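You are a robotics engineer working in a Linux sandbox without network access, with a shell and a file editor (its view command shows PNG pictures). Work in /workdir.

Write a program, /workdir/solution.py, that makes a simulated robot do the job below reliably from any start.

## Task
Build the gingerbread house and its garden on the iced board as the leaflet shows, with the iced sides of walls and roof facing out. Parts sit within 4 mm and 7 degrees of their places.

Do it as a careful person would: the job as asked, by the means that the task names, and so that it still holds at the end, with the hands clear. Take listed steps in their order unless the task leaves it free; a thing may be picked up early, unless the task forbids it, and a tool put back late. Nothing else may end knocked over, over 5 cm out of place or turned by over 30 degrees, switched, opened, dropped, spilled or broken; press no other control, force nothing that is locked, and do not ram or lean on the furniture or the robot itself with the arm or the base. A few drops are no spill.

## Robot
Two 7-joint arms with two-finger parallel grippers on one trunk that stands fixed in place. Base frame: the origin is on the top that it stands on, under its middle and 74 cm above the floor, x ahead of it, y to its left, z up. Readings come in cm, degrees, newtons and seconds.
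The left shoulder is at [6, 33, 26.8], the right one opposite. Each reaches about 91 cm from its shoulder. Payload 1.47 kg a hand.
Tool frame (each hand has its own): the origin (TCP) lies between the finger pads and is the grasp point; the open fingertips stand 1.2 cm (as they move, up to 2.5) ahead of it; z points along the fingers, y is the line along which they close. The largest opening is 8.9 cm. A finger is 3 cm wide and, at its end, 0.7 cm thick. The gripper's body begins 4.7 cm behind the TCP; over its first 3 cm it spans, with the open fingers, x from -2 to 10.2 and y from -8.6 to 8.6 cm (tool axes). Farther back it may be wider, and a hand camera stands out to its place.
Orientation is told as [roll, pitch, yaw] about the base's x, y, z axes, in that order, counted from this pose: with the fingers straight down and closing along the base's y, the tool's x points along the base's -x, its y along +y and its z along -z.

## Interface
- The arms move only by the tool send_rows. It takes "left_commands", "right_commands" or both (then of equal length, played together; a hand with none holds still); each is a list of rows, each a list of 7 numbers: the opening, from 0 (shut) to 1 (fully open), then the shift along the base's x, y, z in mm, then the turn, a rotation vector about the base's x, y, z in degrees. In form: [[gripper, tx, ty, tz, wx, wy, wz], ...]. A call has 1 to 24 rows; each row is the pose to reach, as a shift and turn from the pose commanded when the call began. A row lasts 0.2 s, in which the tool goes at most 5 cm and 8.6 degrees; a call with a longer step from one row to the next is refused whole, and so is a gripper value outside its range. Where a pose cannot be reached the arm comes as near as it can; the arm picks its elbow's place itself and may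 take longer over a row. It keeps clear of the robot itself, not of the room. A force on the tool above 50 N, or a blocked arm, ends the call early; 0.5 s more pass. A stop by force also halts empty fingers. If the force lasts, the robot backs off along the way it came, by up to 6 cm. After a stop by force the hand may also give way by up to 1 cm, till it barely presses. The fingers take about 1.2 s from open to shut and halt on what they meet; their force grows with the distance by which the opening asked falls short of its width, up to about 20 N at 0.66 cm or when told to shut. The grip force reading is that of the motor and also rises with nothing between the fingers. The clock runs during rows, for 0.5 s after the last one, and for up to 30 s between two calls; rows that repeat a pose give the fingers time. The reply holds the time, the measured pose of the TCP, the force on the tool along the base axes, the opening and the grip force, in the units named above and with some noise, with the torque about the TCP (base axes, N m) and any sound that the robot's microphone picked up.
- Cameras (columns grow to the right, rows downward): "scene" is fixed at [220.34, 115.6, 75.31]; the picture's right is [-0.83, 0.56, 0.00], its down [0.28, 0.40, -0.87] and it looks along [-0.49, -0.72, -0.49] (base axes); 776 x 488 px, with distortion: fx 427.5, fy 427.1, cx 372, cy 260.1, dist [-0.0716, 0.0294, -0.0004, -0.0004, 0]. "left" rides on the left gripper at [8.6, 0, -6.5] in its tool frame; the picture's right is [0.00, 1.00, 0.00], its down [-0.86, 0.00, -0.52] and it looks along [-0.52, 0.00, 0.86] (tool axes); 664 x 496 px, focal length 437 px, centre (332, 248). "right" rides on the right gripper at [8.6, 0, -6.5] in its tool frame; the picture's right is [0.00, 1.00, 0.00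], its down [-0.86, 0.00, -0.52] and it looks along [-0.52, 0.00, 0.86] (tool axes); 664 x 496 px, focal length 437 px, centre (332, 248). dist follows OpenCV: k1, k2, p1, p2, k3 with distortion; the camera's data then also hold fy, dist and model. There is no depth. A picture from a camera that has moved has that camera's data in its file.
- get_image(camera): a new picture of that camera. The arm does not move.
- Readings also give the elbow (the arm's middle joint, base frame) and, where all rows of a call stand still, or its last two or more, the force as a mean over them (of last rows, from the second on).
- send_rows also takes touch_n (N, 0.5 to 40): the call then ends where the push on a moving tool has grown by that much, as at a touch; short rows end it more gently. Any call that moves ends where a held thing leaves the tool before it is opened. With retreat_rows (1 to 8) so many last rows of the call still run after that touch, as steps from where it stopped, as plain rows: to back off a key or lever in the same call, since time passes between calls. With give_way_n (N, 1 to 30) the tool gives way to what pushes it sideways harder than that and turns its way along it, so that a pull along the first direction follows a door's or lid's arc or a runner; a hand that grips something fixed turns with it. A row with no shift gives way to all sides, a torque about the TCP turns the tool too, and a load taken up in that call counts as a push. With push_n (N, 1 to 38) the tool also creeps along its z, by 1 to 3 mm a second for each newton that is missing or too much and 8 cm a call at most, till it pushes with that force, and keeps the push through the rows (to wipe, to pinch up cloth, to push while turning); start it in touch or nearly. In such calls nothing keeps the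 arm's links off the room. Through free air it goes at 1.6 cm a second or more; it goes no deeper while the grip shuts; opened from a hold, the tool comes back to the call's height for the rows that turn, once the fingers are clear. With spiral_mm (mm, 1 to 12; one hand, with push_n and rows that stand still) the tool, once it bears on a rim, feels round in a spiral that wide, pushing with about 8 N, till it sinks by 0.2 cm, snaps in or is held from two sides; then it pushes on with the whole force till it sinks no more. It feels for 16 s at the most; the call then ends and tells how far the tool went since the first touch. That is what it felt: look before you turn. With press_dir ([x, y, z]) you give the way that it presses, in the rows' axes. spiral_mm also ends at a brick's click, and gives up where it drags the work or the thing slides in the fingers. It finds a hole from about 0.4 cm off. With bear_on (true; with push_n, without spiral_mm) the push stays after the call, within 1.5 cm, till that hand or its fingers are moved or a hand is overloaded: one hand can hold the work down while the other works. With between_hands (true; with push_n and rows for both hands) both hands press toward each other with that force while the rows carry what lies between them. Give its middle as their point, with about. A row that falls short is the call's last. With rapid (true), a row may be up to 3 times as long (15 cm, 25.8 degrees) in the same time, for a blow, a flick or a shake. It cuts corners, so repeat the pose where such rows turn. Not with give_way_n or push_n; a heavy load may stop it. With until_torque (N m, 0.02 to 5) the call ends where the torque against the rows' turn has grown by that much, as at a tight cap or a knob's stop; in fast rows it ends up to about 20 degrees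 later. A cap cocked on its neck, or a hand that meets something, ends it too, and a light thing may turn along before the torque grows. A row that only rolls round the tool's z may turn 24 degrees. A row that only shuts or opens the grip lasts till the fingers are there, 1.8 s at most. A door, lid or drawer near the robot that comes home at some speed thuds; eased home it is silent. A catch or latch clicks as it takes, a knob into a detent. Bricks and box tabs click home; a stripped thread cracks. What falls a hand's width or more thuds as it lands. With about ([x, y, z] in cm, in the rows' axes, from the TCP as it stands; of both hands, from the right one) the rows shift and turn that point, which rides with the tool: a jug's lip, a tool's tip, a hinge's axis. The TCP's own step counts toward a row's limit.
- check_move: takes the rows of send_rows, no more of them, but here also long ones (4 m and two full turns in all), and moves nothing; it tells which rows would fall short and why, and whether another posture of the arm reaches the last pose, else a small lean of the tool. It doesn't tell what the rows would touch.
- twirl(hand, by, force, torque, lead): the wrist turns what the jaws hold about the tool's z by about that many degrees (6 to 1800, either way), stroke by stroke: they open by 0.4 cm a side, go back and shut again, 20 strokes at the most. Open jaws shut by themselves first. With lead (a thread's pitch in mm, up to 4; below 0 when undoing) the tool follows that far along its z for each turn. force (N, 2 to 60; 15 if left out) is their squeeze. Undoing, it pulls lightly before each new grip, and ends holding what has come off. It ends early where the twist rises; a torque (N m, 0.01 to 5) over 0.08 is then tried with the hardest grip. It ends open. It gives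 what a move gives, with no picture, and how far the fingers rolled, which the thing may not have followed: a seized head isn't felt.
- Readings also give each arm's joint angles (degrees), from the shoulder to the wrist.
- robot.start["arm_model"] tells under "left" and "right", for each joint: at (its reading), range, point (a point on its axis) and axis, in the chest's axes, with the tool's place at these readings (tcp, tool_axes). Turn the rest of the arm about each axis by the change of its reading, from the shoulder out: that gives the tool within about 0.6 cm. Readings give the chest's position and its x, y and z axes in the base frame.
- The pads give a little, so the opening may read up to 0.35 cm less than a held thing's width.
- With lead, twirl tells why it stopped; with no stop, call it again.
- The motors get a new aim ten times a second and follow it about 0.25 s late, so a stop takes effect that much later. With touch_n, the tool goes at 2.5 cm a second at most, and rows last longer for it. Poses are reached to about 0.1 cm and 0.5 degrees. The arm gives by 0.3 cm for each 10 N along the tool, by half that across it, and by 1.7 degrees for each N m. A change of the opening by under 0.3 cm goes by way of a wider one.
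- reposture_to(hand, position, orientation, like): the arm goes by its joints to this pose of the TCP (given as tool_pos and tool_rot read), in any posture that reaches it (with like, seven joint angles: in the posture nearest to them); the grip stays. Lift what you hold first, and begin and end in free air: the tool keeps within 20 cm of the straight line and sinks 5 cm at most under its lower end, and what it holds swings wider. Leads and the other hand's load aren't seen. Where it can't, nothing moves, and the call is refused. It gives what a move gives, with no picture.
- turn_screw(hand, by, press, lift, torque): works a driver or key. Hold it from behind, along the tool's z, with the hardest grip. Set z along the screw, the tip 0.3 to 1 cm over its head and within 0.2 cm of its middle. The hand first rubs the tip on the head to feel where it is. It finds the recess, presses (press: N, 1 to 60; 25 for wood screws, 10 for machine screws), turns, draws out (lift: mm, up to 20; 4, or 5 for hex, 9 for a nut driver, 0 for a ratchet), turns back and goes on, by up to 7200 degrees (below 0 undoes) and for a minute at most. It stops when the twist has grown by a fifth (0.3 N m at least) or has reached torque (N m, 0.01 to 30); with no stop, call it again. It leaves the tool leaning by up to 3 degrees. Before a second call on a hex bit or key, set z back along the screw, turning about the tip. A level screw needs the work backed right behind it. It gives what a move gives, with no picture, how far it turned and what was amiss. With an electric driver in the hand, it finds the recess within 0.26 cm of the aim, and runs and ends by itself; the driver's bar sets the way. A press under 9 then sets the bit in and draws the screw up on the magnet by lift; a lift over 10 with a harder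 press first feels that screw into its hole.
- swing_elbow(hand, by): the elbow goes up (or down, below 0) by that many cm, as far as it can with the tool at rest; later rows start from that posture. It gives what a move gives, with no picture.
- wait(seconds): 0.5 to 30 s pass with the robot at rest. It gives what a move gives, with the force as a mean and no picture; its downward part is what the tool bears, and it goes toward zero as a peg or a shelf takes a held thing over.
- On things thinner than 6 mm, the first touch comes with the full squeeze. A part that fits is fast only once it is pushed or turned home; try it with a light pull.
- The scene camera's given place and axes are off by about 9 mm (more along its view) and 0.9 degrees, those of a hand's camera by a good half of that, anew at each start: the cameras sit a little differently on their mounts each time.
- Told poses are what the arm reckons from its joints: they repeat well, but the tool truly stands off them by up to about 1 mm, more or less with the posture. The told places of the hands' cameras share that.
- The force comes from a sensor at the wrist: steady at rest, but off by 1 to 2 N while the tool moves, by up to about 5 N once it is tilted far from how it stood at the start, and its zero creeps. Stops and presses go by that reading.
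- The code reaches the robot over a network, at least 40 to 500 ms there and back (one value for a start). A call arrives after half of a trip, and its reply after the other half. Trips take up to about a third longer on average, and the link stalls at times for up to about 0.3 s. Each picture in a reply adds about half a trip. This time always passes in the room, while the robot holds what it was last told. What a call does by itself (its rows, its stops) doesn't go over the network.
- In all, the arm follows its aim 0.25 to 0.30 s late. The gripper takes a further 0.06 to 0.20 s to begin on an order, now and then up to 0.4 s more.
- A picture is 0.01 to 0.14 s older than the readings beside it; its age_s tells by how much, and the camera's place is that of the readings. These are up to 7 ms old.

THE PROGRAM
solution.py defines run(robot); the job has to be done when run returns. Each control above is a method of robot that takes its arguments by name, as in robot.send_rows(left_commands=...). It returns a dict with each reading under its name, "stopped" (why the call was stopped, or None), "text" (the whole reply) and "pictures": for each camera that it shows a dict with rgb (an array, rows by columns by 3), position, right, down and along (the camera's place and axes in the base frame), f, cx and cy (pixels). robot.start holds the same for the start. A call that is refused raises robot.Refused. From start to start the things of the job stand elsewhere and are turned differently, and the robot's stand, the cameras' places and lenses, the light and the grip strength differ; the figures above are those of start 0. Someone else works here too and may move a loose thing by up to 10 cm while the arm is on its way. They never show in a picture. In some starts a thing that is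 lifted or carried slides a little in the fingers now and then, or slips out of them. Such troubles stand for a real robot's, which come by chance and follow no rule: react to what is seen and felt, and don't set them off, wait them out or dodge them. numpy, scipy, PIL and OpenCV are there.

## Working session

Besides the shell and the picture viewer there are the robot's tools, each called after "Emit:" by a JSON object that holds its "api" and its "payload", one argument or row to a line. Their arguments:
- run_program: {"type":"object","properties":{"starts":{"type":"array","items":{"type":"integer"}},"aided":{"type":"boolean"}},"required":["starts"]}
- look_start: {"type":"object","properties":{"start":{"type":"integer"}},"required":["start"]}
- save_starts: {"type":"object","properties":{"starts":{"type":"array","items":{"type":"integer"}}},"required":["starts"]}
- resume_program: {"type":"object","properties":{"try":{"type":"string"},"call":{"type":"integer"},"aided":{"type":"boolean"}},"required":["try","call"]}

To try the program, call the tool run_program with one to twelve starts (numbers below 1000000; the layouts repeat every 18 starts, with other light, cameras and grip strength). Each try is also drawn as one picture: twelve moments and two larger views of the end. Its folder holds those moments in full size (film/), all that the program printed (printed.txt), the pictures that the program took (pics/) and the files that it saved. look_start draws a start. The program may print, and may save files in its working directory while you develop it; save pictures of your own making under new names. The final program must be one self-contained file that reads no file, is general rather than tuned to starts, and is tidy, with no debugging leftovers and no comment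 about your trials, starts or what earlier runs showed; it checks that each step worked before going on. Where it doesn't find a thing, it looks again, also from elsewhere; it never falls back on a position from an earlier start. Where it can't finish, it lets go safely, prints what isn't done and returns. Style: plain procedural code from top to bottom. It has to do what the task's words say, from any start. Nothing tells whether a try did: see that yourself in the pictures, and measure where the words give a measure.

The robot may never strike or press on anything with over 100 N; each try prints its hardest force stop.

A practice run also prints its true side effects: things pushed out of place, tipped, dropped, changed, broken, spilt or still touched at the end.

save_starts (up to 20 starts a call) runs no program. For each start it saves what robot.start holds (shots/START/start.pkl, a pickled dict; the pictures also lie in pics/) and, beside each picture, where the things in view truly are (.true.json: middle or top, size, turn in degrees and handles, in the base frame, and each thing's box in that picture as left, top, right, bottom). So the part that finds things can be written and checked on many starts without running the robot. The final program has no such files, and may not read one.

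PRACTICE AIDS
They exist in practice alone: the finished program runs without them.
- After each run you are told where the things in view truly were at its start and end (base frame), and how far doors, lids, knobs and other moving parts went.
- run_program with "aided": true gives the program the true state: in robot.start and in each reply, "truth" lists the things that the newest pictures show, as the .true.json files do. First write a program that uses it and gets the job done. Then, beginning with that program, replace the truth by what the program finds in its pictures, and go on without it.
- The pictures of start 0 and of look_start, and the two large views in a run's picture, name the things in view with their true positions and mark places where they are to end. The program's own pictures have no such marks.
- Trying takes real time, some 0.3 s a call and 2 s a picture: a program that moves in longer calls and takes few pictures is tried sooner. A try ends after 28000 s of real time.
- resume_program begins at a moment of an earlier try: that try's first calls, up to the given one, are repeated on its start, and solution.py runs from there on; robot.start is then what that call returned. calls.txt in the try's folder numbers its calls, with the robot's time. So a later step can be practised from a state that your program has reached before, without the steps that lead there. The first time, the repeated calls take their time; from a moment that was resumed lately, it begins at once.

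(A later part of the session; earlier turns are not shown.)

```bash
cd /workdir && cat src/f_handling.py
```

```text
# ---------------------------------------------------------------- taking a part

def steady_squeeze(job, arm):
    readings = [arm.squeeze]
    for _ in range(2):
        pause(job)
        readings.append(arm.squeeze)
    return np.mean(readings)


def holding(job, arm):
    return arm.gap > arm.held_width - 0.35 and (arm.squeeze > 1.0 or steady_squeeze(job, arm) > 0.5)


def closings(kind, width):
    """For each go at gripping: how far the opening asked falls short of the part, and what squeeze is enough."""
    feelers = [(-0.16, np.inf), (-0.08, np.inf)]
    if kind == "cane":
        return [(0.45, 3.0)] * 2
    if width < 0.65:
        return feelers + list(zip(np.linspace(0.01, 0.025, 36), np.linspace(1.9, 0.3, 36).clip(1.1)))
    if width < 1.3:
        return feelers + list(zip(np.linspace(0.06, 0.09, 10), np.linspace(2.2, 1.3, 10)))
    return [(0.18, 2.5), (0.22, 2.5), (0.26, 1.5)]


def grip(job, move):
    """Closes the fingers just enough to hold a part. True if they hold it.

    Where one finger meets a thin part well before the other, the gripper may give its full squeeze,
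    which breaks a cookie. So it closes in several goes, and gives way to each push from the side.
    """
    arm, part, hold = move.arm, move.part, move.hold
    tool, centred = where(part) @ hold.tool, not in_slot(part)
    most = np.inf if part.kind == "cane" else 10
    for k, (short_by, enough) in enumerate(closings(part.kind, hold.width)):
        if not centred:
            line_up(job, arm, tool, point_of(inverse(hold.tool), 1.5 * Z), [tool[:3, 1]])
            pause(job)
        untouched = arm.force
        set_gap(job, arm, hold.width - short_by)
        push = (arm.force - untouched) @ tool[:3, 1]
        centred = abs(push) < 0.9 or not in_slot(part)
        if not centred:
            tool = tool @ shift(y=0.05 * np.sign(push))
        elif enough - 0.6 < arm.squeeze < most and enough < steady_squeeze(job, arm) < most:
            return abs(arm.gap - hold.width) < 0.3
        set_gap(job, arm, max(move.gap - 0.07 * (k % 5), hold.width + 0.5))
    return False


def still_there(job, view, part):
    """Refines the record of a part from a view just above it. False if it is no longer there."""
    if part.base is not None:
        fit_deck(job, [view], part.base)
    if in_slot(part):
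        seen = agreement(job, [view], [part], 4)
        return seen.share > 0.4 or seen.sought < 15
    before = where(part)
    if hole_under(job, part):
        seen = fit_in_hole(job, [view], part)
    else:
        seen = fit(job, [view], part, (0.3, 0.3, 0.005, 0.02, 0.02, 5 * ("gumdrop" not in part.kind)), (10, 6, 4, 3))
    return seen.share > 0.45 and close_to(before, where(part), 0.6, 12, part.shape.middle)


def reach_round(job, move):
    """Brings the open fingers down round a part, looking on the way that it is still there."""
    arm, part, hold = move.arm, move.part, move.hold
    glide(job, arm, backed_off(where(part) @ hold.tool, 6), gap=move.gap + 2, rest=1)
    if not still_there(job, take_picture(job, arm), part):
        return False
    tool = where(part) @ hold.tool
    glide(job, arm, backed_off(tool, 5), gap=move.gap, rest=1)
    if glide(job, arm, backed_off(tool, 0.6), step=0.35, touch_n=4):
        glide(job, arm, tool, step=0.12, touch_n=3)
    if not close_to(where(arm), tool, 0.25, 2):
        return False
    if stands_in_deck(part):
        return True
    seen = agreement(job, [take_picture(job, arm)], [part], 4)
    return seen.share > 0.18 or seen.sought < 15


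def take(job, move):
    """Picks up a part and lifts it clear. True if the hand then holds it."""
    arm, part, hold = move.arm, move.part, move.hold
    make_way_for(job, arm, move.first + move.last)
    if not travel(job, arm, move.first[0]):
        return False
    if not (reach_round(job, move) and grip(job, move)):
        set_gap(job, arm, max(arm.asked_gap, move.gap))
        glide(job, arm, tool_at(arm, move.first[0]))
        part.lost = True
        return False
    planned, pads = inverse(hold.tool), hold.tool[:3, 3]
    way_out = where(part)[:3, 2] if where(part)[2, 2] > 0.95 else Z
    offset = difference(planned, inverse(where(arm)) @ where(part), pads)
    part.base, part.local, part.place = arm, nudged(planned, offset * (1, 0, 1, 0, 1, 0), pads), None
    arm.held_width = hold.width
    glide(job, arm, *(pose(height * way_out) @ where(arm) for height in (0.7, 1.5, 6)), step=1.2)
    return True


# ---------------------------------------------------------------- placing a part

def watch(job, move):
    """Brings the other hand's camera to where it sees the held part from its flat side."""
    arm, part = move.arm, move.part
    hand = SimpleNamespace(shape=hand_shape(round(arm.gap, 1)), base=arm, local=np.eye(4))

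    def worth(eye):
        facing = abs(eye[:3, 2] @ where(arm)[:3, 1])
        return 16 * min(share_in_sight(job, eye, part, [hand]), 0.3) + 12 * min(facing, 0.8)

    arm.bound_for = move.last
    view = look_at(job, other_arm(job, arm), middle_of(part) - 3 * Z, (29, 23, 38, 48), (55, 45, 65), worth)
    arm.bound_for = []
    return view


def measure_hold(job, views, part):
    """Finds how a part sits in the fingers. It is taken to have slid only where that fits clearly better."""
    axes, known, pads = where(part.base)[:3, :3], where(part), point_of(inverse(part.local), Z)
    across = 0 if part.kind in ("chimney", "tree tip") else 0.05    # the fingers' play, where it matters
    plain = fit(job, views, part, (0.12, across, 0.05, 0, 0.7, 0), (6, 4, 3), axes=axes)
    best, least = part.local, plain.count + 6
    slid = search(evidence(job, views, part), part.shape, [known], (0.8, 0, 0.8, 0, 12, 0), axes)[0][1]
    for start in (known, slid):
        note_pose(part, start, part.base)
        result = fit(job, views, part, (0.16, across, 0.16, 0, 6, 0), (10, 6, 4, 3), axes=axes, pivot=pads)
        if result.count > least and result.share > max(plain.share + 0.1, 0.5):
            best, least = part.local, result.count + 3
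    part.local = best


def aim(job, move, views):
    """Measures the place and how the part sits in the fingers. Gives the tool's pose at the place."""
    base = job.large[move.spot.base]
    fit_deck(job, views[:1], base)
    for view in views[1:]:
        align(job, view, base)
    measure_hold(job, views, move.part)
    return where(base) @ move.target @ inverse(move.part.local)


def next_try(tool, held, missed):
    """Where the place most likely is, given the measured pose of the tool and those at which the part met the rim."""
    offsets = np.array(list(product(np.linspace(-0.3, 0.3, 31), repeat=2)))
    chance = (1 + (offsets ** 2).sum(1) / 0.11 ** 2) ** -2
    for miss in missed:
        chance *= 1 - 0.8 * np.exp(-((offsets - difference(tool, miss, held[:3, 3])[:2]) ** 2).sum(1) / 0.055 ** 2)
    return shift(*offsets[np.argmax(chance)]) @ tool


def meets_side(job, arm):
    """Whether the held part meets the side of a hole when it is moved a little across."""
    here = where(arm)
    met = not glide(job, arm, here @ shift(y=0.4), step=0.06, touch_n=1.2)
    glide(job, arm, here)
    return met


def push_home(job, move, tool):
    """Lowers the part into its place until it bears. True if it went in, False if it met the rim.

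    A cane's rounded end finds the hole if it is pushed again.
    """
    arm, lift, rounded = move.arm, move.spot.lift, move.part.kind == "cane"
    glide(job, arm, shift(z=move.hover) @ tool)
    if not glide(job, arm, shift(z=lift + 0.5) @ tool, step=0.4, touch_n=3):
        return False
    line_up(job, arm, shift(z=lift + 0.25) @ tool, move.part.local[:3, 3], [X, Y])
    for force in (1.2, 2.0, 3.0) + (3.0,) * rounded:
        glide(job, arm, at_height(where(arm), tool[2, 3] - 0.15), step=0.1, touch_n=force)
        to_go = where(arm)[2, 3] - tool[2, 3]
        if to_go < 0.2 or (to_go > lift - 0.35 and (force > 2.5 or not rounded)):
            break
    return to_go < 0.3 or (rounded and to_go < lift - 0.45 and meets_side(job, arm))


def insert(job, move, views):
    """Fits the held part into its place, measuring anew from above after each miss. True once it is in."""
    arm, part, above, doubted, missed = move.arm, move.part, where(move.arm), None, []
    for _ in range(24):
        tool, held = aim(job, move, views), part.local
        if room_for_hand(job, part, tool, move.hold.width)[1] < -0.15:
            return False
        if not push_home(job, move, next_try(tool, held, missed)):
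            missed.append(where(arm))
        elif holding(job, arm):
            seen = aim(job, move, look_anew(job, views)) if doubted is None else doubted
            part.local, doubted = held, tool
            if close_to(seen @ held, tool @ held, 0.35, 5, part.shape.middle):
                return True
        glide(job, arm, at_height(where(arm), tool[2, 3] + move.hover), above, step=1.2)
        if not holding(job, arm):
            return False
        views = look_anew(job, views)
    return False


def put(job, move):
    """Carries the held part to its place, fits it and lets go. True if it went home."""
    arm, part, home = move.arm, move.part, False
    make_way_for(job, arm, move.last)
    if holding(job, arm) and travel(job, arm, move.last[0]) and holding(job, arm):
        views = [view for view in (watch(job, move), take_picture(job, arm))[::-1] if view is not None]
        home = insert(job, move, views)
    if home:
        set_gap(job, arm, move.release)
        part.base = job.large[move.spot.base]
        part.local = min(move.spot.poses, key=lambda frame: sum(apart(frame, move.target)))
        glide(job, arm, backed_off(where(arm), 4), step=0.3)
        glide(job, arm, backed_off(where(arm), 3.5))
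        move.views = look_anew(job, views)
    elif not holding(job, arm):
        note_pose(part, resting(part.shape, middle_of(part), turn(X, 90), 0), None)
        part.lost = True
    make_way_for(job, arm)
    return home
```

```bash
cd /workdir && cat src/d_finding.py src/g_job.py; cat mk.sh; cat dev/ed.py
```

```text
# ---------------------------------------------------------------- looking

SURVEY_SPOTS = [[(50, -42), (45, -10), (22, -8), (48, 15), (48, 46), (24, 52), (16, 12)],
                [(60, 55), (30, 32), (60, 20), (60, -15), (28, -28), (35, -55)]]
NOWHERE = shift(40, 30, -50)    # the record of a part that has not been found


def arms_by_nearness(job, spot):
    return sorted(job.arms, key=lambda arm: np.linalg.norm(arm.points[0, :2] - spot[:2]))


def look_at(job, arm, spot, distances, slants, worth=lambda eye: 0.0):
    """Takes a picture of a spot from a side that is worth it and easy to reach; None if there is none."""
    options = []
    for (rank, distance), slant, yaw in product(enumerate(distances), slants, range(0, 360, 20)):
        eye = turn(Z, yaw) @ turn(Y, 31 - slant) @ DOWN @ arm.mount
        eye[:3, 3] = spot - distance * eye[:3, 2]
        cost = rank + abs(slant - slants[0]) / 12 - worth(eye)
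        options += [(cost + abs(roll) / 40, eye @ turn(Z, roll) @ inverse(arm.mount))
                    for roll in ((0, 60, -60) if slant > 40 else (0,))]
    reachable = []
    for cost, tool in sorted(options, key=lambda option: option[0]):
        posture = best_posture(job, arm, tool, arm.posture) if len(reachable) < 12 else None
        if posture is not None and moving_clearance(job, arm, [posture]).min() > 1.6:
            effort = awkwardness(arm, posture)[0] / 2 + np.abs(posture - arm.posture).max() / 100
            reachable.append((cost + effort, posture))
    for _, posture in sorted(reachable, key=lambda option: option[0]):
        if travel(job, arm, posture):
            return take_picture(job, arm)
    return None


def look_alone(job, spot, *how):
    """The same with whichever arm can do it, while the other one keeps out of the way."""
    for arm in arms_by_nearness(job, spot):
        make_way_for(job, arm)
        view = look_at(job, arm, spot, *how)
        if view is not None:
            return view
    return None


def look_anew(job, views):
    return [take_picture(job, view.arm) for view in views]


def look_round(job, spots, slants=(0, 15, 31)):
    views = [look_alone(job, np.r_[spot, 0], (52,), slants) for spot in spots]
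    return [view for view in views if view is not None]


def share_in_sight(job, eye, part, hands=()):
    points = carry(where(part), part.shape.facets.points[::6])
    return 1 - hidden(eye, points, [*things_but(job, part), *hands]).mean()


def stands_in_deck(part):
    return getattr(part.base, "kind", None) in DECKS and part.local[2, 2] > 0.95 and part.local[2, 3] < DECK - 0.5


def in_slot(part):
    """Whether a flat part stands in a slot of a rack or of the board, which fixes its pose there."""
    return stands_in_deck(part) and part.shape.high[1] < 0.4


def fit_deck(job, views, deck, leeway=(0.3, 0.3, 0.08, 0.05, 0.05, 0.7), reaches=(8, 5, 3)):
    """Refines the record of the board or of a rack, and tells which share of its edges is in place."""
    riders = [part for part in things_on(job, deck) if in_slot(part) and deck.kind in PACKED]
    return fit(job, views, deck, leeway, reaches, riders).share


def align(job, view, deck):
    """Corrects where a view was taken from, so that it agrees with the record of the board or of a rack."""
    known = deck.local
    fit_deck(job, [view], deck)
    view.eye, deck.local = known @ inverse(deck.local) @ view.eye, known


def note_large_things(job, views, kinds, strictness=1.0):
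    """Records those of the large things that the views show. True if they show all."""
    for kind in kinds:
        pattern, least = PATTERNS[kind][0], PATTERNS[kind][1] * strictness
        score, frame = locate(views, pattern, near=locate(views, pattern)[1])
        if score > least and kind in job.large:
            job.large[kind].local = frame
        elif score > least:
            job.large[kind] = add_thing(job, kind, frame)
            if kind == "leaflet":
                add_thing(job, "room", np.eye(4), job.large[kind])
    for arm in job.arms if "leaflet" in job.large else []:
        arm.swing = free_swing(job, arm)
    return all(kind in job.large for kind in kinds)


def roll_and_look(job, arm, angles):
    return [take_picture(job, arm) for angle in angles if travel(job, arm, np.r_[arm.posture[:6], angle])]


def calibrate_over_board(job, arm, survey_views):
    make_way_for(job, arm)
    middle, views = middle_of(job.board) * (1, 1, 0), [view for view in survey_views if view.arm is arm]
    for drawn_in, height in product((0, 4, 8, 12), (19, 24)):
        spot = middle + height * Z + drawn_in * unit((arm.points[0] - middle) * (1, 1, 0))
        postures = [best_posture(job, arm, pose(spot) @ turn(Z, yaw) @ DOWN) for yaw in range(0, 360, 90)]
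        postures = sorted((q for q in postures if q is not None), key=lambda q: q[6])
        if postures and travel(job, arm, postures[0]):
            views += roll_and_look(job, arm, (-110, 0, 110))
            if calibrate(job, arm, views):
                return True
    return False


def survey(job):
    """Finds the leaflet, the board and the racks, and calibrates the cameras. Gives the views, or None."""
    views = []
    for arm in job.arms:
        glide(job, arm, shift(z=max(0, 35 - where(arm)[2, 3])) @ where(arm), step=4)
        eyes = {roll: tool_at(arm, np.r_[arm.posture[:6], roll]) @ arm.mount for roll in range(-160, 161, 20)}
        views += roll_and_look(job, arm, [max(eyes, key=lambda roll: point_of(inverse(eyes[roll]), 15 * X)[2])])
        glide(job, arm, shift(z=4) @ where(arm) @ turn(Y, -20))
        views.append(take_picture(job, arm))
        note_cast(arm, views)
    note_large_things(job, views, ["leaflet"])
    for spots, strictness in zip(SURVEY_SPOTS, (1.0, 0.75)):
        views += look_round(job, spots)
        if note_large_things(job, views, PATTERNS, strictness):
            break
    if not all(kind in job.large for kind in DECKS):
        return None
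    job.board = job.large["board"]
    if not all(calibrate_over_board(job, arm, views) for arm in job.arms):
        return None
    for view in views:
        view.eye = view.told @ view.arm.mount_error
    note_large_things(job, views, ["leaflet"])
    for kind, parts in PACKED.items():
        rack = job.large[kind]
        for part, *spot in parts:
            add_thing(job, part, pose(spot), rack)
        fit(job, views, rack, (1.5, 1.5, 0.02, 0.01, 0.01, 3), (14, 8, 5, 3), things_on(job, rack))
    add_thing(job, "clutter", where(job.large["house rack"]))
    for view in views:
        note_background(job, view)
    return views


# ---------------------------------------------------------------- finding loose parts

SIDES_UP = [np.eye(4), turn(X, 90), turn(X, -90), turn(Y, 90), turn(Y, -90), turn(X, 180)]


def ground(job, spot):
    """The height of the surface under a spot."""
    decks = [job.large[kind] for kind in DECKS]
    return DECK if clearance(np.array([[spot[0], spot[1], DECK / 2, 0]]), decks, table=False) < 0 else 0.0


def resting(form, spot, attitude, height):
    """The pose of a shape that rests in this attitude at a height, with its middle over a spot."""
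    lowest = carry(attitude, form.corners)[:, 2].min()
    return pose(np.r_[spot[:2] - point_of(attitude, form.middle)[:2], height - lowest]) @ attitude


def sightings(job, views, part):
    """Where the views show something like the part that nothing else accounts for: scores and poses."""
    form, found = part.shape, []
    colour = "stripes" if part.kind == "cane" else form.pieces[0].colour
    heights = [np.ptp(carry(side, form.corners)[:, 2]) for side in SIDES_UP]
    attitudes = [turn(Z, yaw) @ side for side, height in zip(SIDES_UP, heights) if height < 1.8 * min(heights)
                 for yaw in range(0, 360, 15)]
    offsets = pose(np.r_[[(0, 0, 0)], ring(1.3, count=6), ring(2.6, count=12)], np.tile(np.eye(3), (19, 1, 1)))
    for view in views:
        maps = evidence(job, [view], part)
        mask = np.uint8((colour_map(view, colour) > 0.6) & (morph(np.abs(maps[0][2]), cv2.MORPH_ERODE, 5) > 0))
        _, _, stats, middles = cv2.connectedComponentsWithStats(morph(mask, cv2.MORPH_CLOSE, 15))
        for blob in np.argsort(-stats[1:, cv2.CC_STAT_AREA])[:8] + 1:
            height = ground(job, on_plane(view, middles[blob], 2))
            spot = on_plane(view, middles[blob], 1 + height)
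            if stats[blob, cv2.CC_STAT_AREA] >= 10 and -5 < spot[0] < 85 and abs(spot[1]) < 90:
                level = np.array([resting(form, spot, attitude, height) for attitude in attitudes])
                guesses = (offsets[:, None] @ level).reshape(-1, 4, 4)
                found += search(maps, form, guesses, (0.6, 0.6, 0.2, 3, 3, 10), keep=2)[:1]
    return sorted((entry for entry in found if entry[0] > 0.25), key=lambda entry: -entry[0])


def pin_down(job, views, part):
    """Finds the full pose of a part in views from different sides, near its record. True if it is there."""
    if len(views) < 2:
        return False
    form, maps, rough = part.shape, evidence(job, views, part), middle_of(part)
    tumbles = np.c_[np.zeros((500, 3)), Rotation.random(500, random_state=0).as_rotvec(degrees=True)]
    starts = [where(part)]
    for view in views:
        for _, frame in sightings(job, [view], part):
            ray = point_of(frame, form.middle) - view.eye[:3, 3]
            if np.linalg.norm(point_of(frame, form.middle) - rough) < 8:
                at_depths = np.array([pose(ray * rise / ray[2]) @ frame for rise in np.arange(-2.4, 2.5, 0.3)])
                starts.append(at_depths[np.argmax(likeness(maps, form, at_depths))])
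    tumbled = np.concatenate([nudged(start, tumbles, form.middle) for start in starts[:4]])
    results = []
    for _, frame in (search(maps, form, starts, (0.3, 0.3, 0.3, 5, 5, 5), keep=2)
                     + search(maps, form, tumbled, (0.7, 0.7, 0.7, 15, 15, 15), keep=8)[:3]):
        note_pose(part, frame, part.base)
        agreeing = fit(job, views, part, (0.4, 0.4, 0.4, 8, 8, 8), (6, 4, 3, 3)).share
        results.append((agreeing, likeness(maps, form, where(part)[None])[0], where(part)))
    agreeing, alike, frame = max(results, key=lambda result: result[0] * result[1])
    note_pose(part, frame, part.base)
    (fit_in_hole if hole_under(job, part) else settle)(job, views, part)
    return agreeing > 0.55 and alike > (0.24 if part.kind == "chimney" else 0.33)


def level_attitudes(part):
    """The attitudes near its record in which a part can rest on a level surface. A gumdrop's ends look much alike."""
    axes = where(part)[:3, :3]
    if "gumdrop" in part.kind:
        return [turn(Z, angle_about(Z, Y, axes[:, 2])) @ side for side in SIDES_UP[:3]]
    up = axes @ np.round(axes[2] * 0.6)
    if up[2] < 0.95:
        return []
    return [turn(unit(np.cross(up, Z)), np.degrees(np.arccos(min(up[2], 1)))) @ pose(axes=axes)]


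def hole_under(job, part):
    """The deck in which a cane stands and the bottom of its hole, or None."""
    for kind, holes in CANE_HOLES.items():
        for foot in carry(where(job.large[kind]), [(x, y, SLOT_FLOOR) for x, y, _ in holes]):
            if part.kind == "cane" and where(part)[2, 2] > 0.95 and np.linalg.norm(where(part)[:3, 3] - foot) < 1.3:
                return job.large[kind], foot
    return None


def fit_in_hole(job, views, cane):
    """Finds which way a cane leans in its hole, and tells how well the views agree."""
    (deck, foot), results = hole_under(job, cane), []
    upright = pose(foot) @ turn(Z, angle_about(Z, X, where(cane)[:3, 0]))
    for lean in np.r_[[(0, 0, 0)], ring(5.5, count=6)]:
        note_pose(cane, nudged(upright, np.r_[0, 0, 0, lean], Z), deck)
        results.append((fit(job, views, cane, (0.05, 0.05, 0.02, 2, 2, 3), (8, 5, 3), pivot=Z), cane.local))
    seen, cane.local = max(results, key=lambda result: result[0].count)
    return seen


def settle(job, views, part):
    """Makes the record of a part exactly level, unless the views agree clearly better with a tilt."""
    frame, middle, form, results = where(part), middle_of(part), part.shape, []
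    tilted = agreement(job, views, [part], 2.5)
    for attitude in level_attitudes(part):
        levels = [resting(form, middle, attitude, height) for height in (0, DECK)]
        note_pose(part, min(levels, key=lambda level: apart(frame, level, form.middle)[0]), part.base)
        fit(job, views, part, (0.3, 0.3, 0.01, 0.05, 0.05, 5), (6, 4, 3))
        results.append((agreement(job, views, [part], 1.2).share, where(part)))
    if results:
        note_pose(part, max(results, key=lambda result: result[0])[1], part.base)
        nearly = close_to(frame, where(part), 0.3, 5, form.middle) or frame[2, 2] < -0.9
        if not nearly and agreement(job, views, [part], 2.5).count < 0.88 * tilted.count:
            note_pose(part, frame, part.base)


def look_closely(job, thing, distances=(25, 33, 42), slants=(25, 12, 38)):
    """Views of a thing from two sides, as far as they can be had."""
    views = []

    def worth(eye):
        spread = min([np.linalg.norm(eye[:3, 2] - view.eye[:3, 2]) for view in views] + [0.7])
        return 8 * share_in_sight(job, eye, thing) + 12 * spread

    for _ in range(2):
        views += filter(None, [look_alone(job, middle_of(thing), distances, slants, worth)])
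    return views


def track_down(job, part, views):
    """Pins a loose part down in close views. If they only hint at it, it adds views from lower down."""
    found = pin_down(job, views, part)
    if not found and agreement(job, views, [part]).share > 0.1:
        found = pin_down(job, views + look_closely(job, part, (33, 42), (50, 42, 33)), part)
    return found


def find(job, part, views):
    """Finds a loose part in the views or, failing that, by looking round again. True if it is found."""
    for spots in [[]] + SURVEY_SPOTS:
        views, tried = look_round(job, spots, (22, 10, 31)) if spots else views, []
        note_pose(part, NOWHERE, None)
        for _, frame in sightings(job, views, part):
            if len(tried) < 4 and not any(close_to(frame, other, 3, 180, part.shape.middle) for other in tried):
                tried.append(frame)
                note_pose(part, frame, None)
                if track_down(job, part, look_closely(job, part)):
                    return True
    note_pose(part, NOWHERE, None)
    return False


def find_deck_again(job, deck):
    """Looks for the board or a rack round about its record, in case it was moved."""
    views = look_round(job, [middle_of(deck)[:2] + (0, aside) for aside in (-7, 7)])
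    if fit_deck(job, views, deck) < 0.4 and note_large_things(job, views, [deck.kind]):
        fit_deck(job, views, deck, (1.5, 1.5, 0.02, 0.01, 0.01, 3), (14, 8, 5, 3))


def find_again(job, part):
    """Looks for a part whose record is in doubt: where it was, then round about. True if it is found."""
    if part.local is NOWHERE:
        return find(job, part, [])
    if getattr(part.base, "kind", None) in DECKS:
        find_deck_again(job, part.base)
    spot, views = middle_of(part), look_closely(job, part)
    if in_slot(part) and agreement(job, views, [part], 4).share > 0.5:
        return True
    note_pose(part, where(part), None)
    return track_down(job, part, views) or find(job, part, look_round(job, [spot[:2]]))
# ---------------------------------------------------------------- the job

def carry_out(job, move):
    done = (in_hand(move.part) or take(job, move)) and put(job, move)
    if not done:
        move.part.failed_holds.append(move.hold)
    return done


def at_place(job, part, spot):
    """Whether the record of a part lies within the task's limits of a place."""
    local = inverse(where(job.board)) @ where(part)
    if part.kind == "cane":
        turned = angle_about(Z, local[:3, 0], spot.poses[0][:3, 0])
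        return close_to(local, spot.poses[0], 0.4, 12, Z) and abs(turned) < 7     # its hole bounds the lean
    if "gumdrop" in part.kind:
        return close_to(local, spot.poses[0], 0.4, 180, part.shape.middle) and local[2, 2] > np.cos(np.radians(7))
    corners = part.shape.corners
    return any(close_to(local, frame, 0.4, 7, part.shape.middle)
               and (carry(local, corners) - carry(frame, corners))[:, 2].max() < 0.4 for frame in spot.poses)


def seen_at(job, part, spot, views):
    """Fits the record of a part that was put at a place. True if the views bear the result out."""
    for view in views:
        align(job, view, job.board)
    if hole_under(job, part):
        seen = fit_in_hole(job, views, part)
    else:
        seen = fit(job, views, part, (0.1, 0.1, 0.1, 1.5, 1.5, 2))
    return seen.share > 0.4 if at_place(job, part, spot) else seen.share > 0.65 and seen.count > 60


def sits_right(job, part, spot, views):
    """Checks in the views that a part sits at its place; in doubt, it takes a closer look."""
    known, right = part.local, seen_at(job, part, spot, views) and at_place(job, part, spot)
    if not right:
        part.local = known
        views = look_closely(job, part) or views
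        present = likeness(evidence(job, views, part), part.shape, where(part)[None])[0] > -0.05
        found = seen_at(job, part, spot, views) or pin_down(job, views, part)
        right = at_place(job, part, spot) if found else present
        part.lost = not (found or present)
    if right:
        part.local, part.place = known, spot
    else:
        note_pose(part, where(part), part.base if in_slot(part) else None)
        part.place = None
    return right


def next_move(job, parts, goals):
    """The next move toward bringing one of the parts to one of the goals, or None."""
    for part in parts:
        part.lost = part.lost and not find_again(job, part)
        if part.lost:
            return None
    parts = [part for part in parts if in_hand(part)] or [part for part in parts if not in_slot(part)] or parts
    return next(filter(None, (plan(job, part, goals) for plan in (first_move, plan_way) for part in parts)), None)


def fill(job, spot):
    """Does one step of the leaflet. True once the part is seen to sit at its place."""
    parts = [part for part in job.things if part.kind == spot.kind and part.place is None]
    goals, stuck = [spot], False
    for _ in range(16):
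        move = next_move(job, parts, goals)
        if move is None and stuck:
            break
        goals, stuck = [spot], move is None
        if stuck:
            for part in [] if any(map(in_hand, parts)) else parts:
                clear_round(job, part)
                part.lost = True
        elif carry_out(job, move):
            if move.spot is spot and sits_right(job, move.part, spot, move.views):
                return True
        elif in_hand(move.part):
            goals = resting_places(move.part)
    return False


def filled(job, spot):
    return any(thing.place is spot for thing in job.things)


def set_aside(job, part, in_the_way):
    """Takes a loose part to a rack, if it is in the way."""
    for _ in range(6):
        move = (in_hand(part) or in_the_way(part)) and next_move(job, [part], resting_places(part))
        if not move or carry_out(job, move):
            return


def on_board(job, part):
    return (np.abs(carry(inverse(where(job.board)) @ where(part), part.shape.corners)) < (12.5, 9.5, 15)).all(1).any()


def clear_round(job, part):
    """Sets aside the loose parts that lie close to this one."""
    for other in things_but(job, part):
        if other.kind in HOLDS and other.base is None:
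            set_aside(job, other, lambda one: clearance(part_balls(part, where(part)), [one], table=False) < 2.5)


def inspect(job):
    """Looks over the finished work, and takes each part that has left its place off the list."""
    views = look_closely(job, job.board, (40, 48))
    for view in views:
        align(job, view, job.board)
    for part in things_on(job, job.board):
        seen = agreement(job, views, [part], 4)
        if seen.sought >= 30 and seen.share < 0.3:
            sits_right(job, part, part.place, views)


def build(job, steps):
    views = survey(job) or survey(job)
    if views is None:
        return
    loose = [add_thing(job, kind, NOWHERE) for kind in ("chimney", "cane", "cane")]
    for part in loose:
        part.lost = not find(job, part, views)
    for part in loose:
        set_aside(job, part, lambda one: on_board(job, one))
    for _ in range(2):
        if not all(filled(job, spot) or fill(job, spot) for spot in steps):
            return
        inspect(job)
        if all(filled(job, spot) for spot in steps):
            return


def set_down(job, part):
    """Leaves a held part on a rack."""
    arm, move = part.base, first_move(job, part, lay_bys(part) + stands(part))
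    if move is None or not put(job, move):
        glide(job, arm, at_height(where(arm), 2.5), step=0.3, touch_n=2)
        set_gap(job, arm, arm.held_width + 0.9)
        glide(job, arm, backed_off(where(arm), 7), step=0.5)


def run(robot):
    job = SimpleNamespace(robot=robot, arms=[load_arm(robot.start, hand) for hand in ("left", "right")],
                          things=[], large={})
    note_readings(job, robot.start)
    job.trunk = add_thing(job, "trunk", np.eye(4))
    steps = leaflet_steps()
    build(job, steps)
    for part in filter(in_hand, job.things):
        set_down(job, part)
    for arm in job.arms:
        park(job, arm)
    left = [spot.name for spot in steps if not filled(job, spot)]
    print("Not done: " + ", ".join(left) if left else "The house and its garden are built.")
#!/bin/bash
# mk.sh [final|extra.py]
cd /workdir; python3 - "$@" <<'P'
import glob,sys
s='\n\n'.join(open(f).read() for f in sorted(glob.glob('src/*.py')))
if sys.argv[1:]!=['final']: s+=''.join(open(f).read() for f in sys.argv[1:])+open('dev/debug.py').read()
open('solution.py','w').write(s);compile(s,'solution.py','exec');print(len(s.split('\n')),'lines')
P
import glob
def rep(a,b,n=1):
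    hits=[f for f in sorted(glob.glob('/workdir/src/*.py')) if a in open(f).read()]
    c=sum(open(f).read().count(a) for f in hits)
    assert c==n or (n==0 and c),(c,a)
    for f in hits: s=open(f).read();open(f,'w').write(s.replace(a,b))
def func(name,new):
    import re
    for f in sorted(glob.glob('/workdir/src/*.py')):
        s=open(f).read();m=re.search(r'^def '+name+r'\(.*?(?=\n\n\n|\n?\Z)',s,re.S|re.M)
        if m:
            new=new.strip('\n');open(f,'w').write(s[:m.start()]+new+s[m.end()+(0 if new else 3):]);return
    raise KeyError(name)
```

```bash
cd /workdir && ls runs | tail -12; grep -n -i "stop" runs/040_start103/log.txt | grep -v -i touch | head -20; cat dev/debug.py | head -80
```

```text
039_start96
039_start97
039_start98
039_start99
040_start102
040_start103
040_start105
040_start106
040_start107
040_start110
040_start116
040_start117
327:[701 1188s/1828 p128]     stop reposture_to left [44.52, 36.95, 7.43] [-0.9, 0.2, -0.3] 7.53 0.00 stopped (left hand): the held thing left the tool 
405:[826 1407s/2189 p156]     stop reposture_to right [60.3, -22.53, 16.22] [0.8, 0.6, 0.2] 2.01 0.00 stopped (right hand): the arm was blocked (upper arm on something outside) ['the right upper arm leant on something, up to 53 N']
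409:[829 1409s/2195 p158]     stop send_rows left [48.77, -12.6, 6.63] [-0.1, 0.4, -0.6] 1.71 4.50 None ['the right upper arm leant on something, up to 41 N']
410:[830 1410s/2197 p158]     stop send_rows left [48.78, -12.55, 6.08] [-0.3, 0.2, -0.6] 1.71 4.10 None ['the right upper arm leant on something, up to 38 N']
411:[831 1411s/2198 p158]     stop send_rows left [48.79, -12.52, 5.86] [-0.6, 0.4, -0.4] 1.71 4.20 None ['the right upper arm leant on something, up to 38 N']
412:[832 1412s/2199 p158]     stop send_rows left [48.78, -12.62, 5.8] [-0.6, 0.2, -0.5] 1.71 4.50 None ['the right upper arm leant on something, up to 37 N']
413:[833 1413s/2200 p158]     stop send_rows left [48.72, -12.58, 5.85] [-0.8, 0.7, -0.6] 1.71 4.20 None ['the right upper arm leant on something, up to 37 N']
414:[834 1414s/2202 p158]     stop send_rows left [48.78, -12.59, 5.9] [-0.3, 0.1, -0.4] 1.71 3.80 None ['the right upper arm leant on something, up to 37 N']
421:[838 1420s/2212 p160]     stop send_rows left [48.79, -12.61, 4.51] [-0.5, 0.3, -0.5] 2.29 0.10 None ['the right upper arm leant on something, up to 34 N']
422:[839 1424s/2216 p160]     stop send_rows left [48.79, -12.59, 8.49] [-0.6, 0.2, -0.6] 2.29 0.10 None ['the right upper arm leant on something, up to 33 N']
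423:[840 1425s/2217 p160]     stop send_rows left [48.77, -12.5, 11.97] [-0.7, 0.6, -0.8] 2.29 0.10 None ['the right upper arm leant on something, up to 32 N']
424:[843 1428s/2222 p162]     stop reposture_to right [48.12, -34.08, 39.78] [0.8, 0.9, 1.5] 2.01 0.00 None ['the right upper arm leant on something, up to 31 N']


# ======== debug add-on
import pickle, time, traceback, sys
np.set_printoptions(precision=2, suppress=True, linewidth=200)
DBG = SimpleNamespace(job=None, t=0, truth=None, log=[], out=[], t0=time.time(), n=0, skip=False, failed=[], legs=[], cpu=0)
NAMES = {'back gable':'gable with window','front gable':'gable with doorway','wall':'side wall cookie','roof':'roof cookie','door':'red door cookie','chimney':'chimney cookie','tree foot':'tree cookie with a foot','tree tip':'tree cookie with a tip','cane':'candy cane','board':'iced board','purple gumdrop':'gumdrop','orange gumdrop':'gumdrop'}
def say(*a):
    DBG.out.append(f"[{DBG.n} {DBG.t:.0f}s/{time.time()-DBG.t0:.0f} p{len(DBG.log)-1}] " + ' '.join(f'{x:.2f}' if isinstance(x, (float, np.floating)) else str(x) for x in a))
def off(thing):
    T = [t for t in DBG.truth or [] if t['name'] == NAMES.get(thing.kind)]
    if not T: return ''
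    t = min(T, key=lambda t: np.linalg.norm(t['centre'] - middle_of(thing)))
    return f"true-est {np.array(t['centre']) - middle_of(thing)} " + f"y{t['yaw']:.0f} t{t['tilt']}"
def state(job):
    idx = lambda b: None if b is None else b.hand if hasattr(b, 'hand') else [k for k, t in enumerate(job.things) if t is b][0]
    return dict(things=[(t.kind, t.local.copy(), idx(t.base), t.place and t.place.name, t.lost) for t in job.things], arms=[dict(vars(a)) for a in job.arms])
def wrap(name, show):
    f = globals()[name]
    def g(*a, **k):
        t = time.process_time(); r = f(*a, **k); t = time.process_time() - t
        m = show(r, *a, **k)
        if m is not None: say(name, *m, *([f'cpu {t:.1f}'] if t > 1 else []))
        return r
    globals()[name] = g
_fit = fit
def fit(job, views, thing, *a, **k):
    s = where(thing); r = _fit(job, views, thing, *a, **k); who = sys._getframe(1).f_code.co_name
    if who not in ('calibrate', 'pin_down', 'measure_hold', 'fit_in_hole'): say('  fit', who, thing.kind, [v.k for v in views], f'{r.count:.0f}/{r.sought}', difference(s, where(thing), thing.shape.middle), off(thing))
    return r
_tp = take_picture
def take_picture(job, arm):
    v = _tp(job, arm); v.k = len(DBG.log); DBG.job = job
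    p = dict(DBG.pic); p['rgb'] = cv2.imencode('.jpg', p['rgb'][..., ::-1], [cv2.IMWRITE_JPEG_QUALITY, 97, cv2.IMWRITE_JPEG_SAMPLING_FACTOR, cv2.IMWRITE_JPEG_SAMPLING_FACTOR_444])[1]
    DBG.log.append(dict(name=sys._getframe(1).f_code.co_name, hand=arm.hand, pic=p, truth=DBG.truth, state=state(job), n=DBG.n))
    return v
wrap('locate', lambda r, views, p, near=None: None if near is not None else (r[0], r[1][:2, 3], angle_about(Z, X, r[1][:3, 0])))
wrap('calibrate', lambda r, job, arm, v: (arm.hand, r, difference(np.eye(4), arm.mount_error), off(job.board)))
wrap('travel', lambda r, job, arm, q: None if r else ('FAILED', arm.hand, arm.posture, q))
wrap('look_at', lambda r, job, arm, spot, *a: None if r else ('NO VIEW', arm.hand, spot))
wrap('pin_down', lambda r, job, v, p: (p.kind, r, middle_of(p), where(p)[2, :3], off(p)))
wrap('next_move', lambda m, job, p, s, *a: ('=====', s[0].name, *((m.spot.name or m.spot.base + str(m.spot.lift), m.arm.hand, 'w', m.hold.width, m.hold.cost, m.cost, m.total, 'gap', m.gap, m.release, 'hover', m.hover) if m else ['NONE'])))
wrap('take', lambda r, job, m: (r, m.arm.squeeze, off(m.part)))
wrap('push_home', lambda r, job, m, tool: (r, difference(tool @ m.part.local, where(m.part))[:3]))
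wrap('sits_right', lambda r, job, p, s, v: (r, off(p)))
wrap('still_there', lambda r, job, v, p: None if r else (r, off(p)))
wrap('reach_round', lambda r, job, m: None if r else (r, off(m.part)))
wrap('find', lambda r, job, p, v: (p.kind, 'LOST') if not r else None)
wrap('find_again', lambda r, job, p: (p.kind, r, off(p)))
wrap('line_up', lambda r, job, a, t, p, w: (w @ difference(t, where(a), p)[:3] * 100,))
wrap('fit_in_hole', lambda r, job, v, p: ([x.k for x in v], f'{r.count:.0f}/{r.sought}', where(p)[2, :2] * 57.3, angle_about(Z, X, where(p)[:3, 0]), off(p)))
wrap('meets_side', lambda r, job, a: (r,))
wrap('inspect', lambda r, job: ())
wrap('holding', lambda r, job, a: None if r else (r, a.gap, a.squeeze))
_ag = agreement
def agreement(job, views, things, *a):
    r = _ag(job, views, things, *a); who = sys._getframe(1).f_code.co_name
    if who != 'fit': say('  agree', who, things[0].kind, [v.k for v in views], f'{r.count:.0f}/{r.sought}')
    return r
_grip = grip
def grip(job, move):
    n = DBG.n; DBG.goes = []; r = _grip(job, move); arm = move.arm; say('  grip', r, 'calls', DBG.n - n, arm.gap, arm.asked_gap, arm.squeeze, '|', *DBG.goes); return r
_sg = set_gap
def set_gap(job, arm, gap):
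    f, closing = arm.force, gap < arm.asked_gap; _sg(job, arm, gap); p = (arm.force - f) @ where(arm)[:3, 1]
    if closing and sys._getframe(1).f_code.co_name == 'grip': DBG.goes.append(f'{arm.squeeze:.0f}' + (f'({p:+.1f})' if abs(p) > .4 else '') + (' recentred' if abs(p) > .9 and gap < .9 and gap > .55 else '') + (' LATCH' if arm.squeeze > 9 and arm.gap < .9 else ''))
_mh = measure_hold
def measure_hold(job, views, part):
    s = part.local; r = _mh(job, views, part); r = [_ag(job, [v], [part]) for v in views]; say('  hold', [v.k for v in views], *[f'{x.count:.0f}/{x.sought}' for x in r], difference(s, part.local)[[0, 2, 4]], off(part)); return r
_fill = fill
def fill(job, spot):
    if DBG.skip and spot.kind in ('roof', 'chimney') or spot.name in DBG.failed: return True
    r = _fill(job, spot); say('FILL', spot.name, r)
    if not r: print('FAILED', spot.name); DBG.skip = True; DBG.failed.append(spot.name)
    return True
wrap('put', lambda r, job, m: (r, off(m.part)))
_run = run
def run(robot):
    def spy(name):
        f = getattr(robot, name)
```

```bash
cd /workdir && cat dev/smoke.py; cat dev/lint.py | head -30
```

```text
# runs solution.py against a kinematic stand-in with the vision results stubbed
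import sys,pickle,os,glob
src=open('/workdir/solution.py').read();parts=src.split('# ======== debug add-on')
exec(parts[0])
D=pickle.load(open(f'/workdir/runs/{sys.argv[1]}/log.pkl','rb'));st=([l for l in D['log'] if l['name']=='reach_round'] or D['log'][-1:])[0]['state']
os.makedirs('/tmp/sm/'+sys.argv[1],exist_ok=True);os.chdir('/tmp/sm/'+sys.argv[1]);rnd=np.random.default_rng(1)
class R:
    class Refused(Exception): pass
    def __init__(s):
        s.A={a['hand']:SimpleNamespace(**a) for a in st['arms']};s.start=s.rep()
    def rep(s,**k):
        r=dict(stopped=None,text='',time_s=0,**k)
        for h,a in s.A.items():
            r.update({h+'_tool_pos':a.local[:3,3],h+'_tool_rot':Rotation.from_matrix((a.local@DOWN)[:3,:3]).as_euler('xyz',degrees=True),h+'_joint angles':a.posture,h+'_finger_gap':a.gap+.2,h+'_grasp_force':3.5,h+'_wrist_force':rnd.normal(size=3)*.4})
        return r
    def wait(s,**k): return s.rep()
    def reposture_to(s,hand,like,**k):
        a=s.A[hand]
        if shoulder_room(a,[like])<.5: raise s.Refused('near')
        a.posture=np.array(like);a.local=tool_at(a,a.posture);return s.rep()
    def send_rows(s,**k):
        for h,a in s.A.items():
            rows=k.get(h+'_commands')
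            if rows:
                r=np.array(rows[2 if k.get('touch_n')==1.2 and rnd.random()<.3 else -1]);a.gap=r[0]*8.88;a.local=nudged(a.local,r[1:]/(10,10,10,1,1,1));P=postures_for(a,a.local)
                if len(P): a.posture=P[np.argmin(np.abs(P-a.posture).sum(1))]
        return s.rep()
    def get_image(s,camera):
        p=dict(D['log'][5]['pic']);p['rgb']=cv2.imdecode(p['rgb'],1)[...,::-1].copy();E=s.A[camera].local@s.A[camera].mount
        p.update(position=E[:3,3],right=E[:3,0],down=E[:3,1],along=E[:3,2]);return s.rep(pictures={camera:p})
def load_arm(start,hand): return SimpleNamespace(**{**st['arms'][hand=='right'],'cast':np.zeros(3)})
def survey(job):
    for k,l,b,p,lost in st['things'][1:]:
        if k in('chimney','cane'): LOOSE.append(l);continue
        t=add_thing(job,k,l.copy(),None if b is None else job.things[b])
        if k in PATTERNS: job.large[k]=t
    job.board=job.large['board'];return [1]
LOOSE=[]
def find(job,part,views): part.local=LOOSE.pop(0);return True
def agreement(*a): return SimpleNamespace(count=50,sought=60,share=.8)
def fit(*a,**k): return SimpleNamespace(count=50,sought=60,share=.8)
def search(maps,form,g,*a,**k): return [(1,g[0])]
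def evidence(*a): return []
if len(sys.argv)>2:
    _ls=leaflet_steps;leaflet_steps=lambda:eval('_ls()'+sys.argv[2])
if len(parts)>1: exec(parts[1])
run(R())
import ast,builtins,symtable,sys,re
src=open('solution.py').read();top=symtable.symtable(src,'s','exec')
defs={s.get_name() for s in top.get_symbols() if s.is_assigned() or s.is_imported()};used=set()
def walk(t):
    for s in t.get_symbols():
        if s.is_referenced() and (s.is_global() or t is top):
            used.add(s.get_name())
            if s.get_name() not in defs and not hasattr(builtins,s.get_name()): print('undefined',t.get_name(),s.get_name())
    for c in t.get_children(): walk(c)
walk(top);print('unused',sorted(defs-used))
tree=ast.parse(src);F={}
for n in tree.body:
    if isinstance(n,ast.FunctionDef): F.setdefault(n.name,n)
for n in ast.walk(tree):
    if isinstance(n,ast.Call) and isinstance(n.func,ast.Name) and n.func.id in F and not any(isinstance(a,ast.Starred) for a in n.args):
        a=F[n.func.id].args;k=len(n.args)+len([w for w in n.keywords if w.arg in [x.arg for x in a.args]])
        if k<len(a.args)-len(a.defaults) or (len(n.args)>len(a.args) and not a.vararg): print('args',n.lineno,n.func.id)
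for f in F.values():
    st={n.id for n in ast.walk(f) if isinstance(n,ast.Name) and isinstance(n.ctx,ast.Store)}|{a.arg for a in f.args.args}
    ld={n.id for n in ast.walk(f) if isinstance(n,ast.Name) and isinstance(n.ctx,ast.Load)}
    if st-ld-{'_'}: print('unused local',f.name,st-ld-{'_'})
print('long',[i+1 for i,l in enumerate(src.split('# ======== debug')[0].split('\n')) if len(l)>120])
```

```bash
cd /workdir && cat runs/*/log.txt | grep -o "stop [a-z_]* .*stopped[^[]*" | sed -E 's/stop ([a-z_]*) .*stopped/\1/; s/[0-9.]+//g' | sort | uniq -c | sort -rn | head -20; grep -n "job.stopped\|\.stopped" src/*.py; sed -n 80,120p dev/debug.py
```

```text
   1818 send_rows in row  (left hand): touch 
    821 send_rows in row  (right hand): touch 
     24 reposture_to (left hand): the held thing left the tool 
      7 send_rows in row  (right hand): the held thing left the tool 
      7 send_rows in row  (left hand): the held thing left the tool 
      3 send_rows in row  (right hand): the held thing left the tool; the commanded pose is now the measured one 
      3 send_rows in row  (left hand): the arm was blocked (forearm on something outside) 
      3 reposture_to (right hand): the held thing left the tool 
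      3 reposture_to (left hand): the arm was blocked (upper arm on something outside) 
      2 send_rows in row  (right hand): the arm was blocked (hand on the other arm) 
      2 reposture_to (right hand): the arm was blocked (upper arm on something outside) 
      1 send_rows in row  (right hand): the force on the tool passed its limit at  N (the readings are from after the stop) (hand on the other arm) 
      1 send_rows in row  (right hand): the arm was blocked (arm near the other arm) 
      1 send_rows in row  (left hand): the held thing left the tool; the commanded pose is now the measured one 
      1 send_rows in row  (left hand): the force on the tool changed by as much as was asked; the commanded pose now lies on the row's line, as far  
      1 send_rows in row  (left hand): the arm was blocked (upper arm on something outside) 
      1 send_rows in row  (left hand): the arm was blocked 
      1 reposture_to (left hand): the arm was blocked (arm near the other arm) 
      1 reposture_to (left hand): the arm was blocked 
src/b_arms.py:320:    job.stopped = bool(reply["stopped"])
src/b_arms.py:321:    return not job.stopped
src/b_arms.py:393:        if arrived or job.stopped:
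        f = getattr(robot, name)
        def g(**k):
            DBG.n += 1
            if name == 'reposture_to' and DBG.job: DBG.legs.append(dict(n=DBG.n, k=len(DBG.log) - 1, hand=k['hand'], like=k['like'], q=[a.posture for a in DBG.job.arms], gap=[a.gap for a in DBG.job.arms], t0=DBG.t + min(time.process_time() - DBG.cpu, 30), end=None))
            try: r = f(**k)
            except robot.Refused as e: say('REFUSED', name, str(e)[:150]); raise
            DBG.t = r.get('time_s', DBG.t + min(time.process_time() - DBG.cpu, 30)); DBG.cpu = time.process_time(); T = r.get('truth')
            if T: DBG.truth = T['things'] if isinstance(T, dict) else T
            if name == 'get_image': DBG.pic = r['pictures'][k['camera']]
            h = k.get('hand') or ('left' if 'left_commands' in k else 'right')
            extra = [l for l in r['text'].split('\n') if 'sound' in l.lower() or 'heard' in l.lower() or 'leant' in l]
            if r.get('stopped') or extra: say('    stop', name, h, r.get(h + '_tool_pos'), r.get(h + '_wrist_force'), r.get(h + '_finger_gap'), r.get(h + '_grasp_force'), str(r.get('stopped')).split(';')[0].replace('the force on the tool changed by as much as was asked', 'touch')[:140], extra or '')
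            if name == 'reposture_to':
                if DBG.job: DBG.legs[-1].update(end=r[h + '_joint angles'], t1=DBG.t, stopped=r.get('stopped'))
                dq = np.abs(np.array(r[h + '_joint angles']) - k['like']).max()
                if dq > 15: say('    posture off', h, dq)
            return r
        setattr(robot, name, g)
    for n in ('send_rows', 'reposture_to', 'get_image', 'wait'): spy(n)
    try: _run(robot)
    except Exception: say(traceback.format_exc()); print(traceback.format_exc()[-600:])
    say('END'); print(DBG.out[-1])
    open('log.txt', 'w').write('\n'.join(DBG.out) + '\n')
    pickle.dump(dict(legs=DBG.legs, log=DBG.log, end=DBG.job and state(DBG.job)), open('log.pkl', 'wb'))
```

```bash
cd /workdir && grep -n "grip \|=====" runs/040_start106/log.txt | head -40 | cut -c1-200
```

```text
23:[60 124s/226 p22] next_move ===== gable with the window gable with the window right w 0.70 0.00 0.00 0.75 gap 2.10 2.10 hover 2.20
27:[83 156s/271 p23]   grip True calls 14 0.72 0.64 2.60 | 0 0 2 2
45:[111 196s/347 p29] next_move ===== left wall left wall right w 0.70 0.00 0.00 0.98 gap 2.10 2.10 hover 9.20
50:[137 232s/399 p30]   grip True calls 16 0.72 0.63 2.70 | 0 0 0 2 3
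91:[194 331s/566 p44] next_move ===== right wall right wall right w 0.70 0.00 0.00 0.89 gap 2.10 2.10 hover 9.20
95:[216 360s/605 p45]   grip True calls 15 0.67 0.64 2.00 | 0 0 0 3
179:[341 547s/932 p73] next_move ===== gable with the doorway gable with the doorway right w 0.70 0.00 0.00 0.99 gap 2.10 2.10 hover 8.20
183:[367 583s/975 p74]   grip True calls 16 0.72 0.63 2.90 | 0 0 0 2 3
220:[424 671s/1140 p86] next_move ===== door door left w 0.70 1.00 1.00 2.08 gap 2.10 2.10 hover 11.20
224:[455 715s/1197 p87]   grip True calls 21 0.67 0.63 2.80 | 0 0 0 2 2
241:[481 766s/1283 p93] next_move ===== left roof left roof right w 0.70 1.00 1.20 2.16 gap 2.10 2.10 hover 2.20
246:[519 816s/1339 p94]   grip False calls 30 2.04 2.03 0.10 | 0 0 0 0 0 0 0 0 0 0 0 0
257:[567 894s/1464 p114] next_move ===== left roof NONE cpu 16.8
260:[599 943s/1541 p127] next_move ===== left roof NONE cpu 6.6
262:[599 943s/1541 p127] next_move ===== left tree foot left tree foot right w 0.60 0.00 0.00 0.94 gap 2.00 2.00 hover 2.20
266:[615 967s/1569 p128]   grip True calls 9 0.60 0.59 2.30 | 0 0 2
284:[643 1012s/1650 p134] next_move ===== right tree foot right tree foot left w 0.60 0.00 0.00 1.12 gap 2.00 2.00 hover 2.20
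288:[686 1069s/1715 p135]   grip True calls 33 0.60 0.59 1.70 | 0 0 0 0 0 0 0 0 1 0 0 0 0 2
305:[707 1100s/1776 p141] next_move ===== left tree tip left tree tip right w 0.60 0.00 1.46 2.33 gap 2.00 2.00 hover 5.75
309:[732 1135s/1823 p142]   grip True calls 16 0.60 0.59 2.20 | 0 0 0(+0.4) 0 0 3
326:[763 1188s/1914 p148] next_move ===== right tree tip right tree tip left w 0.60 0.00 1.46 2.53 gap 2.00 2.00 hover 5.75
330:[798 1236s/1973 p149]   grip True calls 27 0.60 0.59 2.80 | 0 0 0 0 0 2 0 0 0 0 2
347:[817 1270s/2038 p155] next_move ===== left candy cane left candy cane left w 0.96 1.00 2.36 4.54 gap 2.36 1.46 hover 2.20
350:[828 1289s/2058 p157]   grip True calls 3 0.96 0.51 18.40 | 19
367:[856 1335s/2180 p163] next_move ===== right candy cane garden rack1.2 left w 0.96 1.00 2.03 3.00 gap 2.36 2.36 hover 2.20 cpu 12.9
370:[867 1364s/2225 p165]   grip True calls 3 0.96 0.51 11.00 | 11
384:[892 1402s/2285 p171] next_move ===== right candy cane right candy cane left w 0.96 0.00 0.00 1.80 gap 2.36 2.36 hover 2.20
387:[901 1418s/2305 p172]   grip True calls 3 0.96 0.51 19.30 | 19
404:[923 1449s/2357 p178] next_move ===== gumdrop 1 gumdrop 1 left w 1.80 0.00 1.20 1.78 gap 3.20 3.20 hover 2.20 cpu 1.6
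408:[933 1464s/2379 p180]   grip True calls 3 1.80 1.62 3.10 | 3
425:[943 1477s/2403 p182] next_move ===== gumdrop 1 gumdrop 1 left w 1.80 0.00 1.20 2.70 gap 3.20 3.20 hover 2.20 cpu 6.5
429:[953 1496s/2425 p184]   grip True calls 3 1.80 1.62 3.30 | 3
446:[974 1532s/2489 p190] next_move ===== gumdrop 2 gumdrop 2 left w 1.80 0.00 1.20 1.89 gap 3.20 2.30 hover 2.20 cpu 1.8
450:[986 1549s/2513 p192]   grip True calls 3 1.80 1.62 2.90 | 3
467:[1009 1584s/2573 p198] next_move ===== gumdrop 3 gumdrop 3 left w 1.80 0.00 1.20 2.25 gap 3.20 3.20 hover 2.20 cpu 1.5
471:[1020 1602s/2594 p200]   grip True calls 3 1.75 1.62 2.90 | 2
488:[1038 1628s/2688 p206] next_move ===== gumdrop 4 garden rack0.0 left w 1.80 2.00 4.54 5.54 gap 3.20 3.20 hover 1.00 cpu 38.7
491:[1052 1675s/2745 p208]   grip True calls 5 1.68 1.58 2.90 | 1 2
504:[1079 1724s/2838 p214] next_move ===== gumdrop 4 gumdrop 4 left w 1.80 0.00 1.20 2.15 gap 3.20 3.20 hover 2.20 cpu 2.0
508:[1089 1741s/2857 p216]   grip True calls 3 1.80 1.62 4.60 | 4
```

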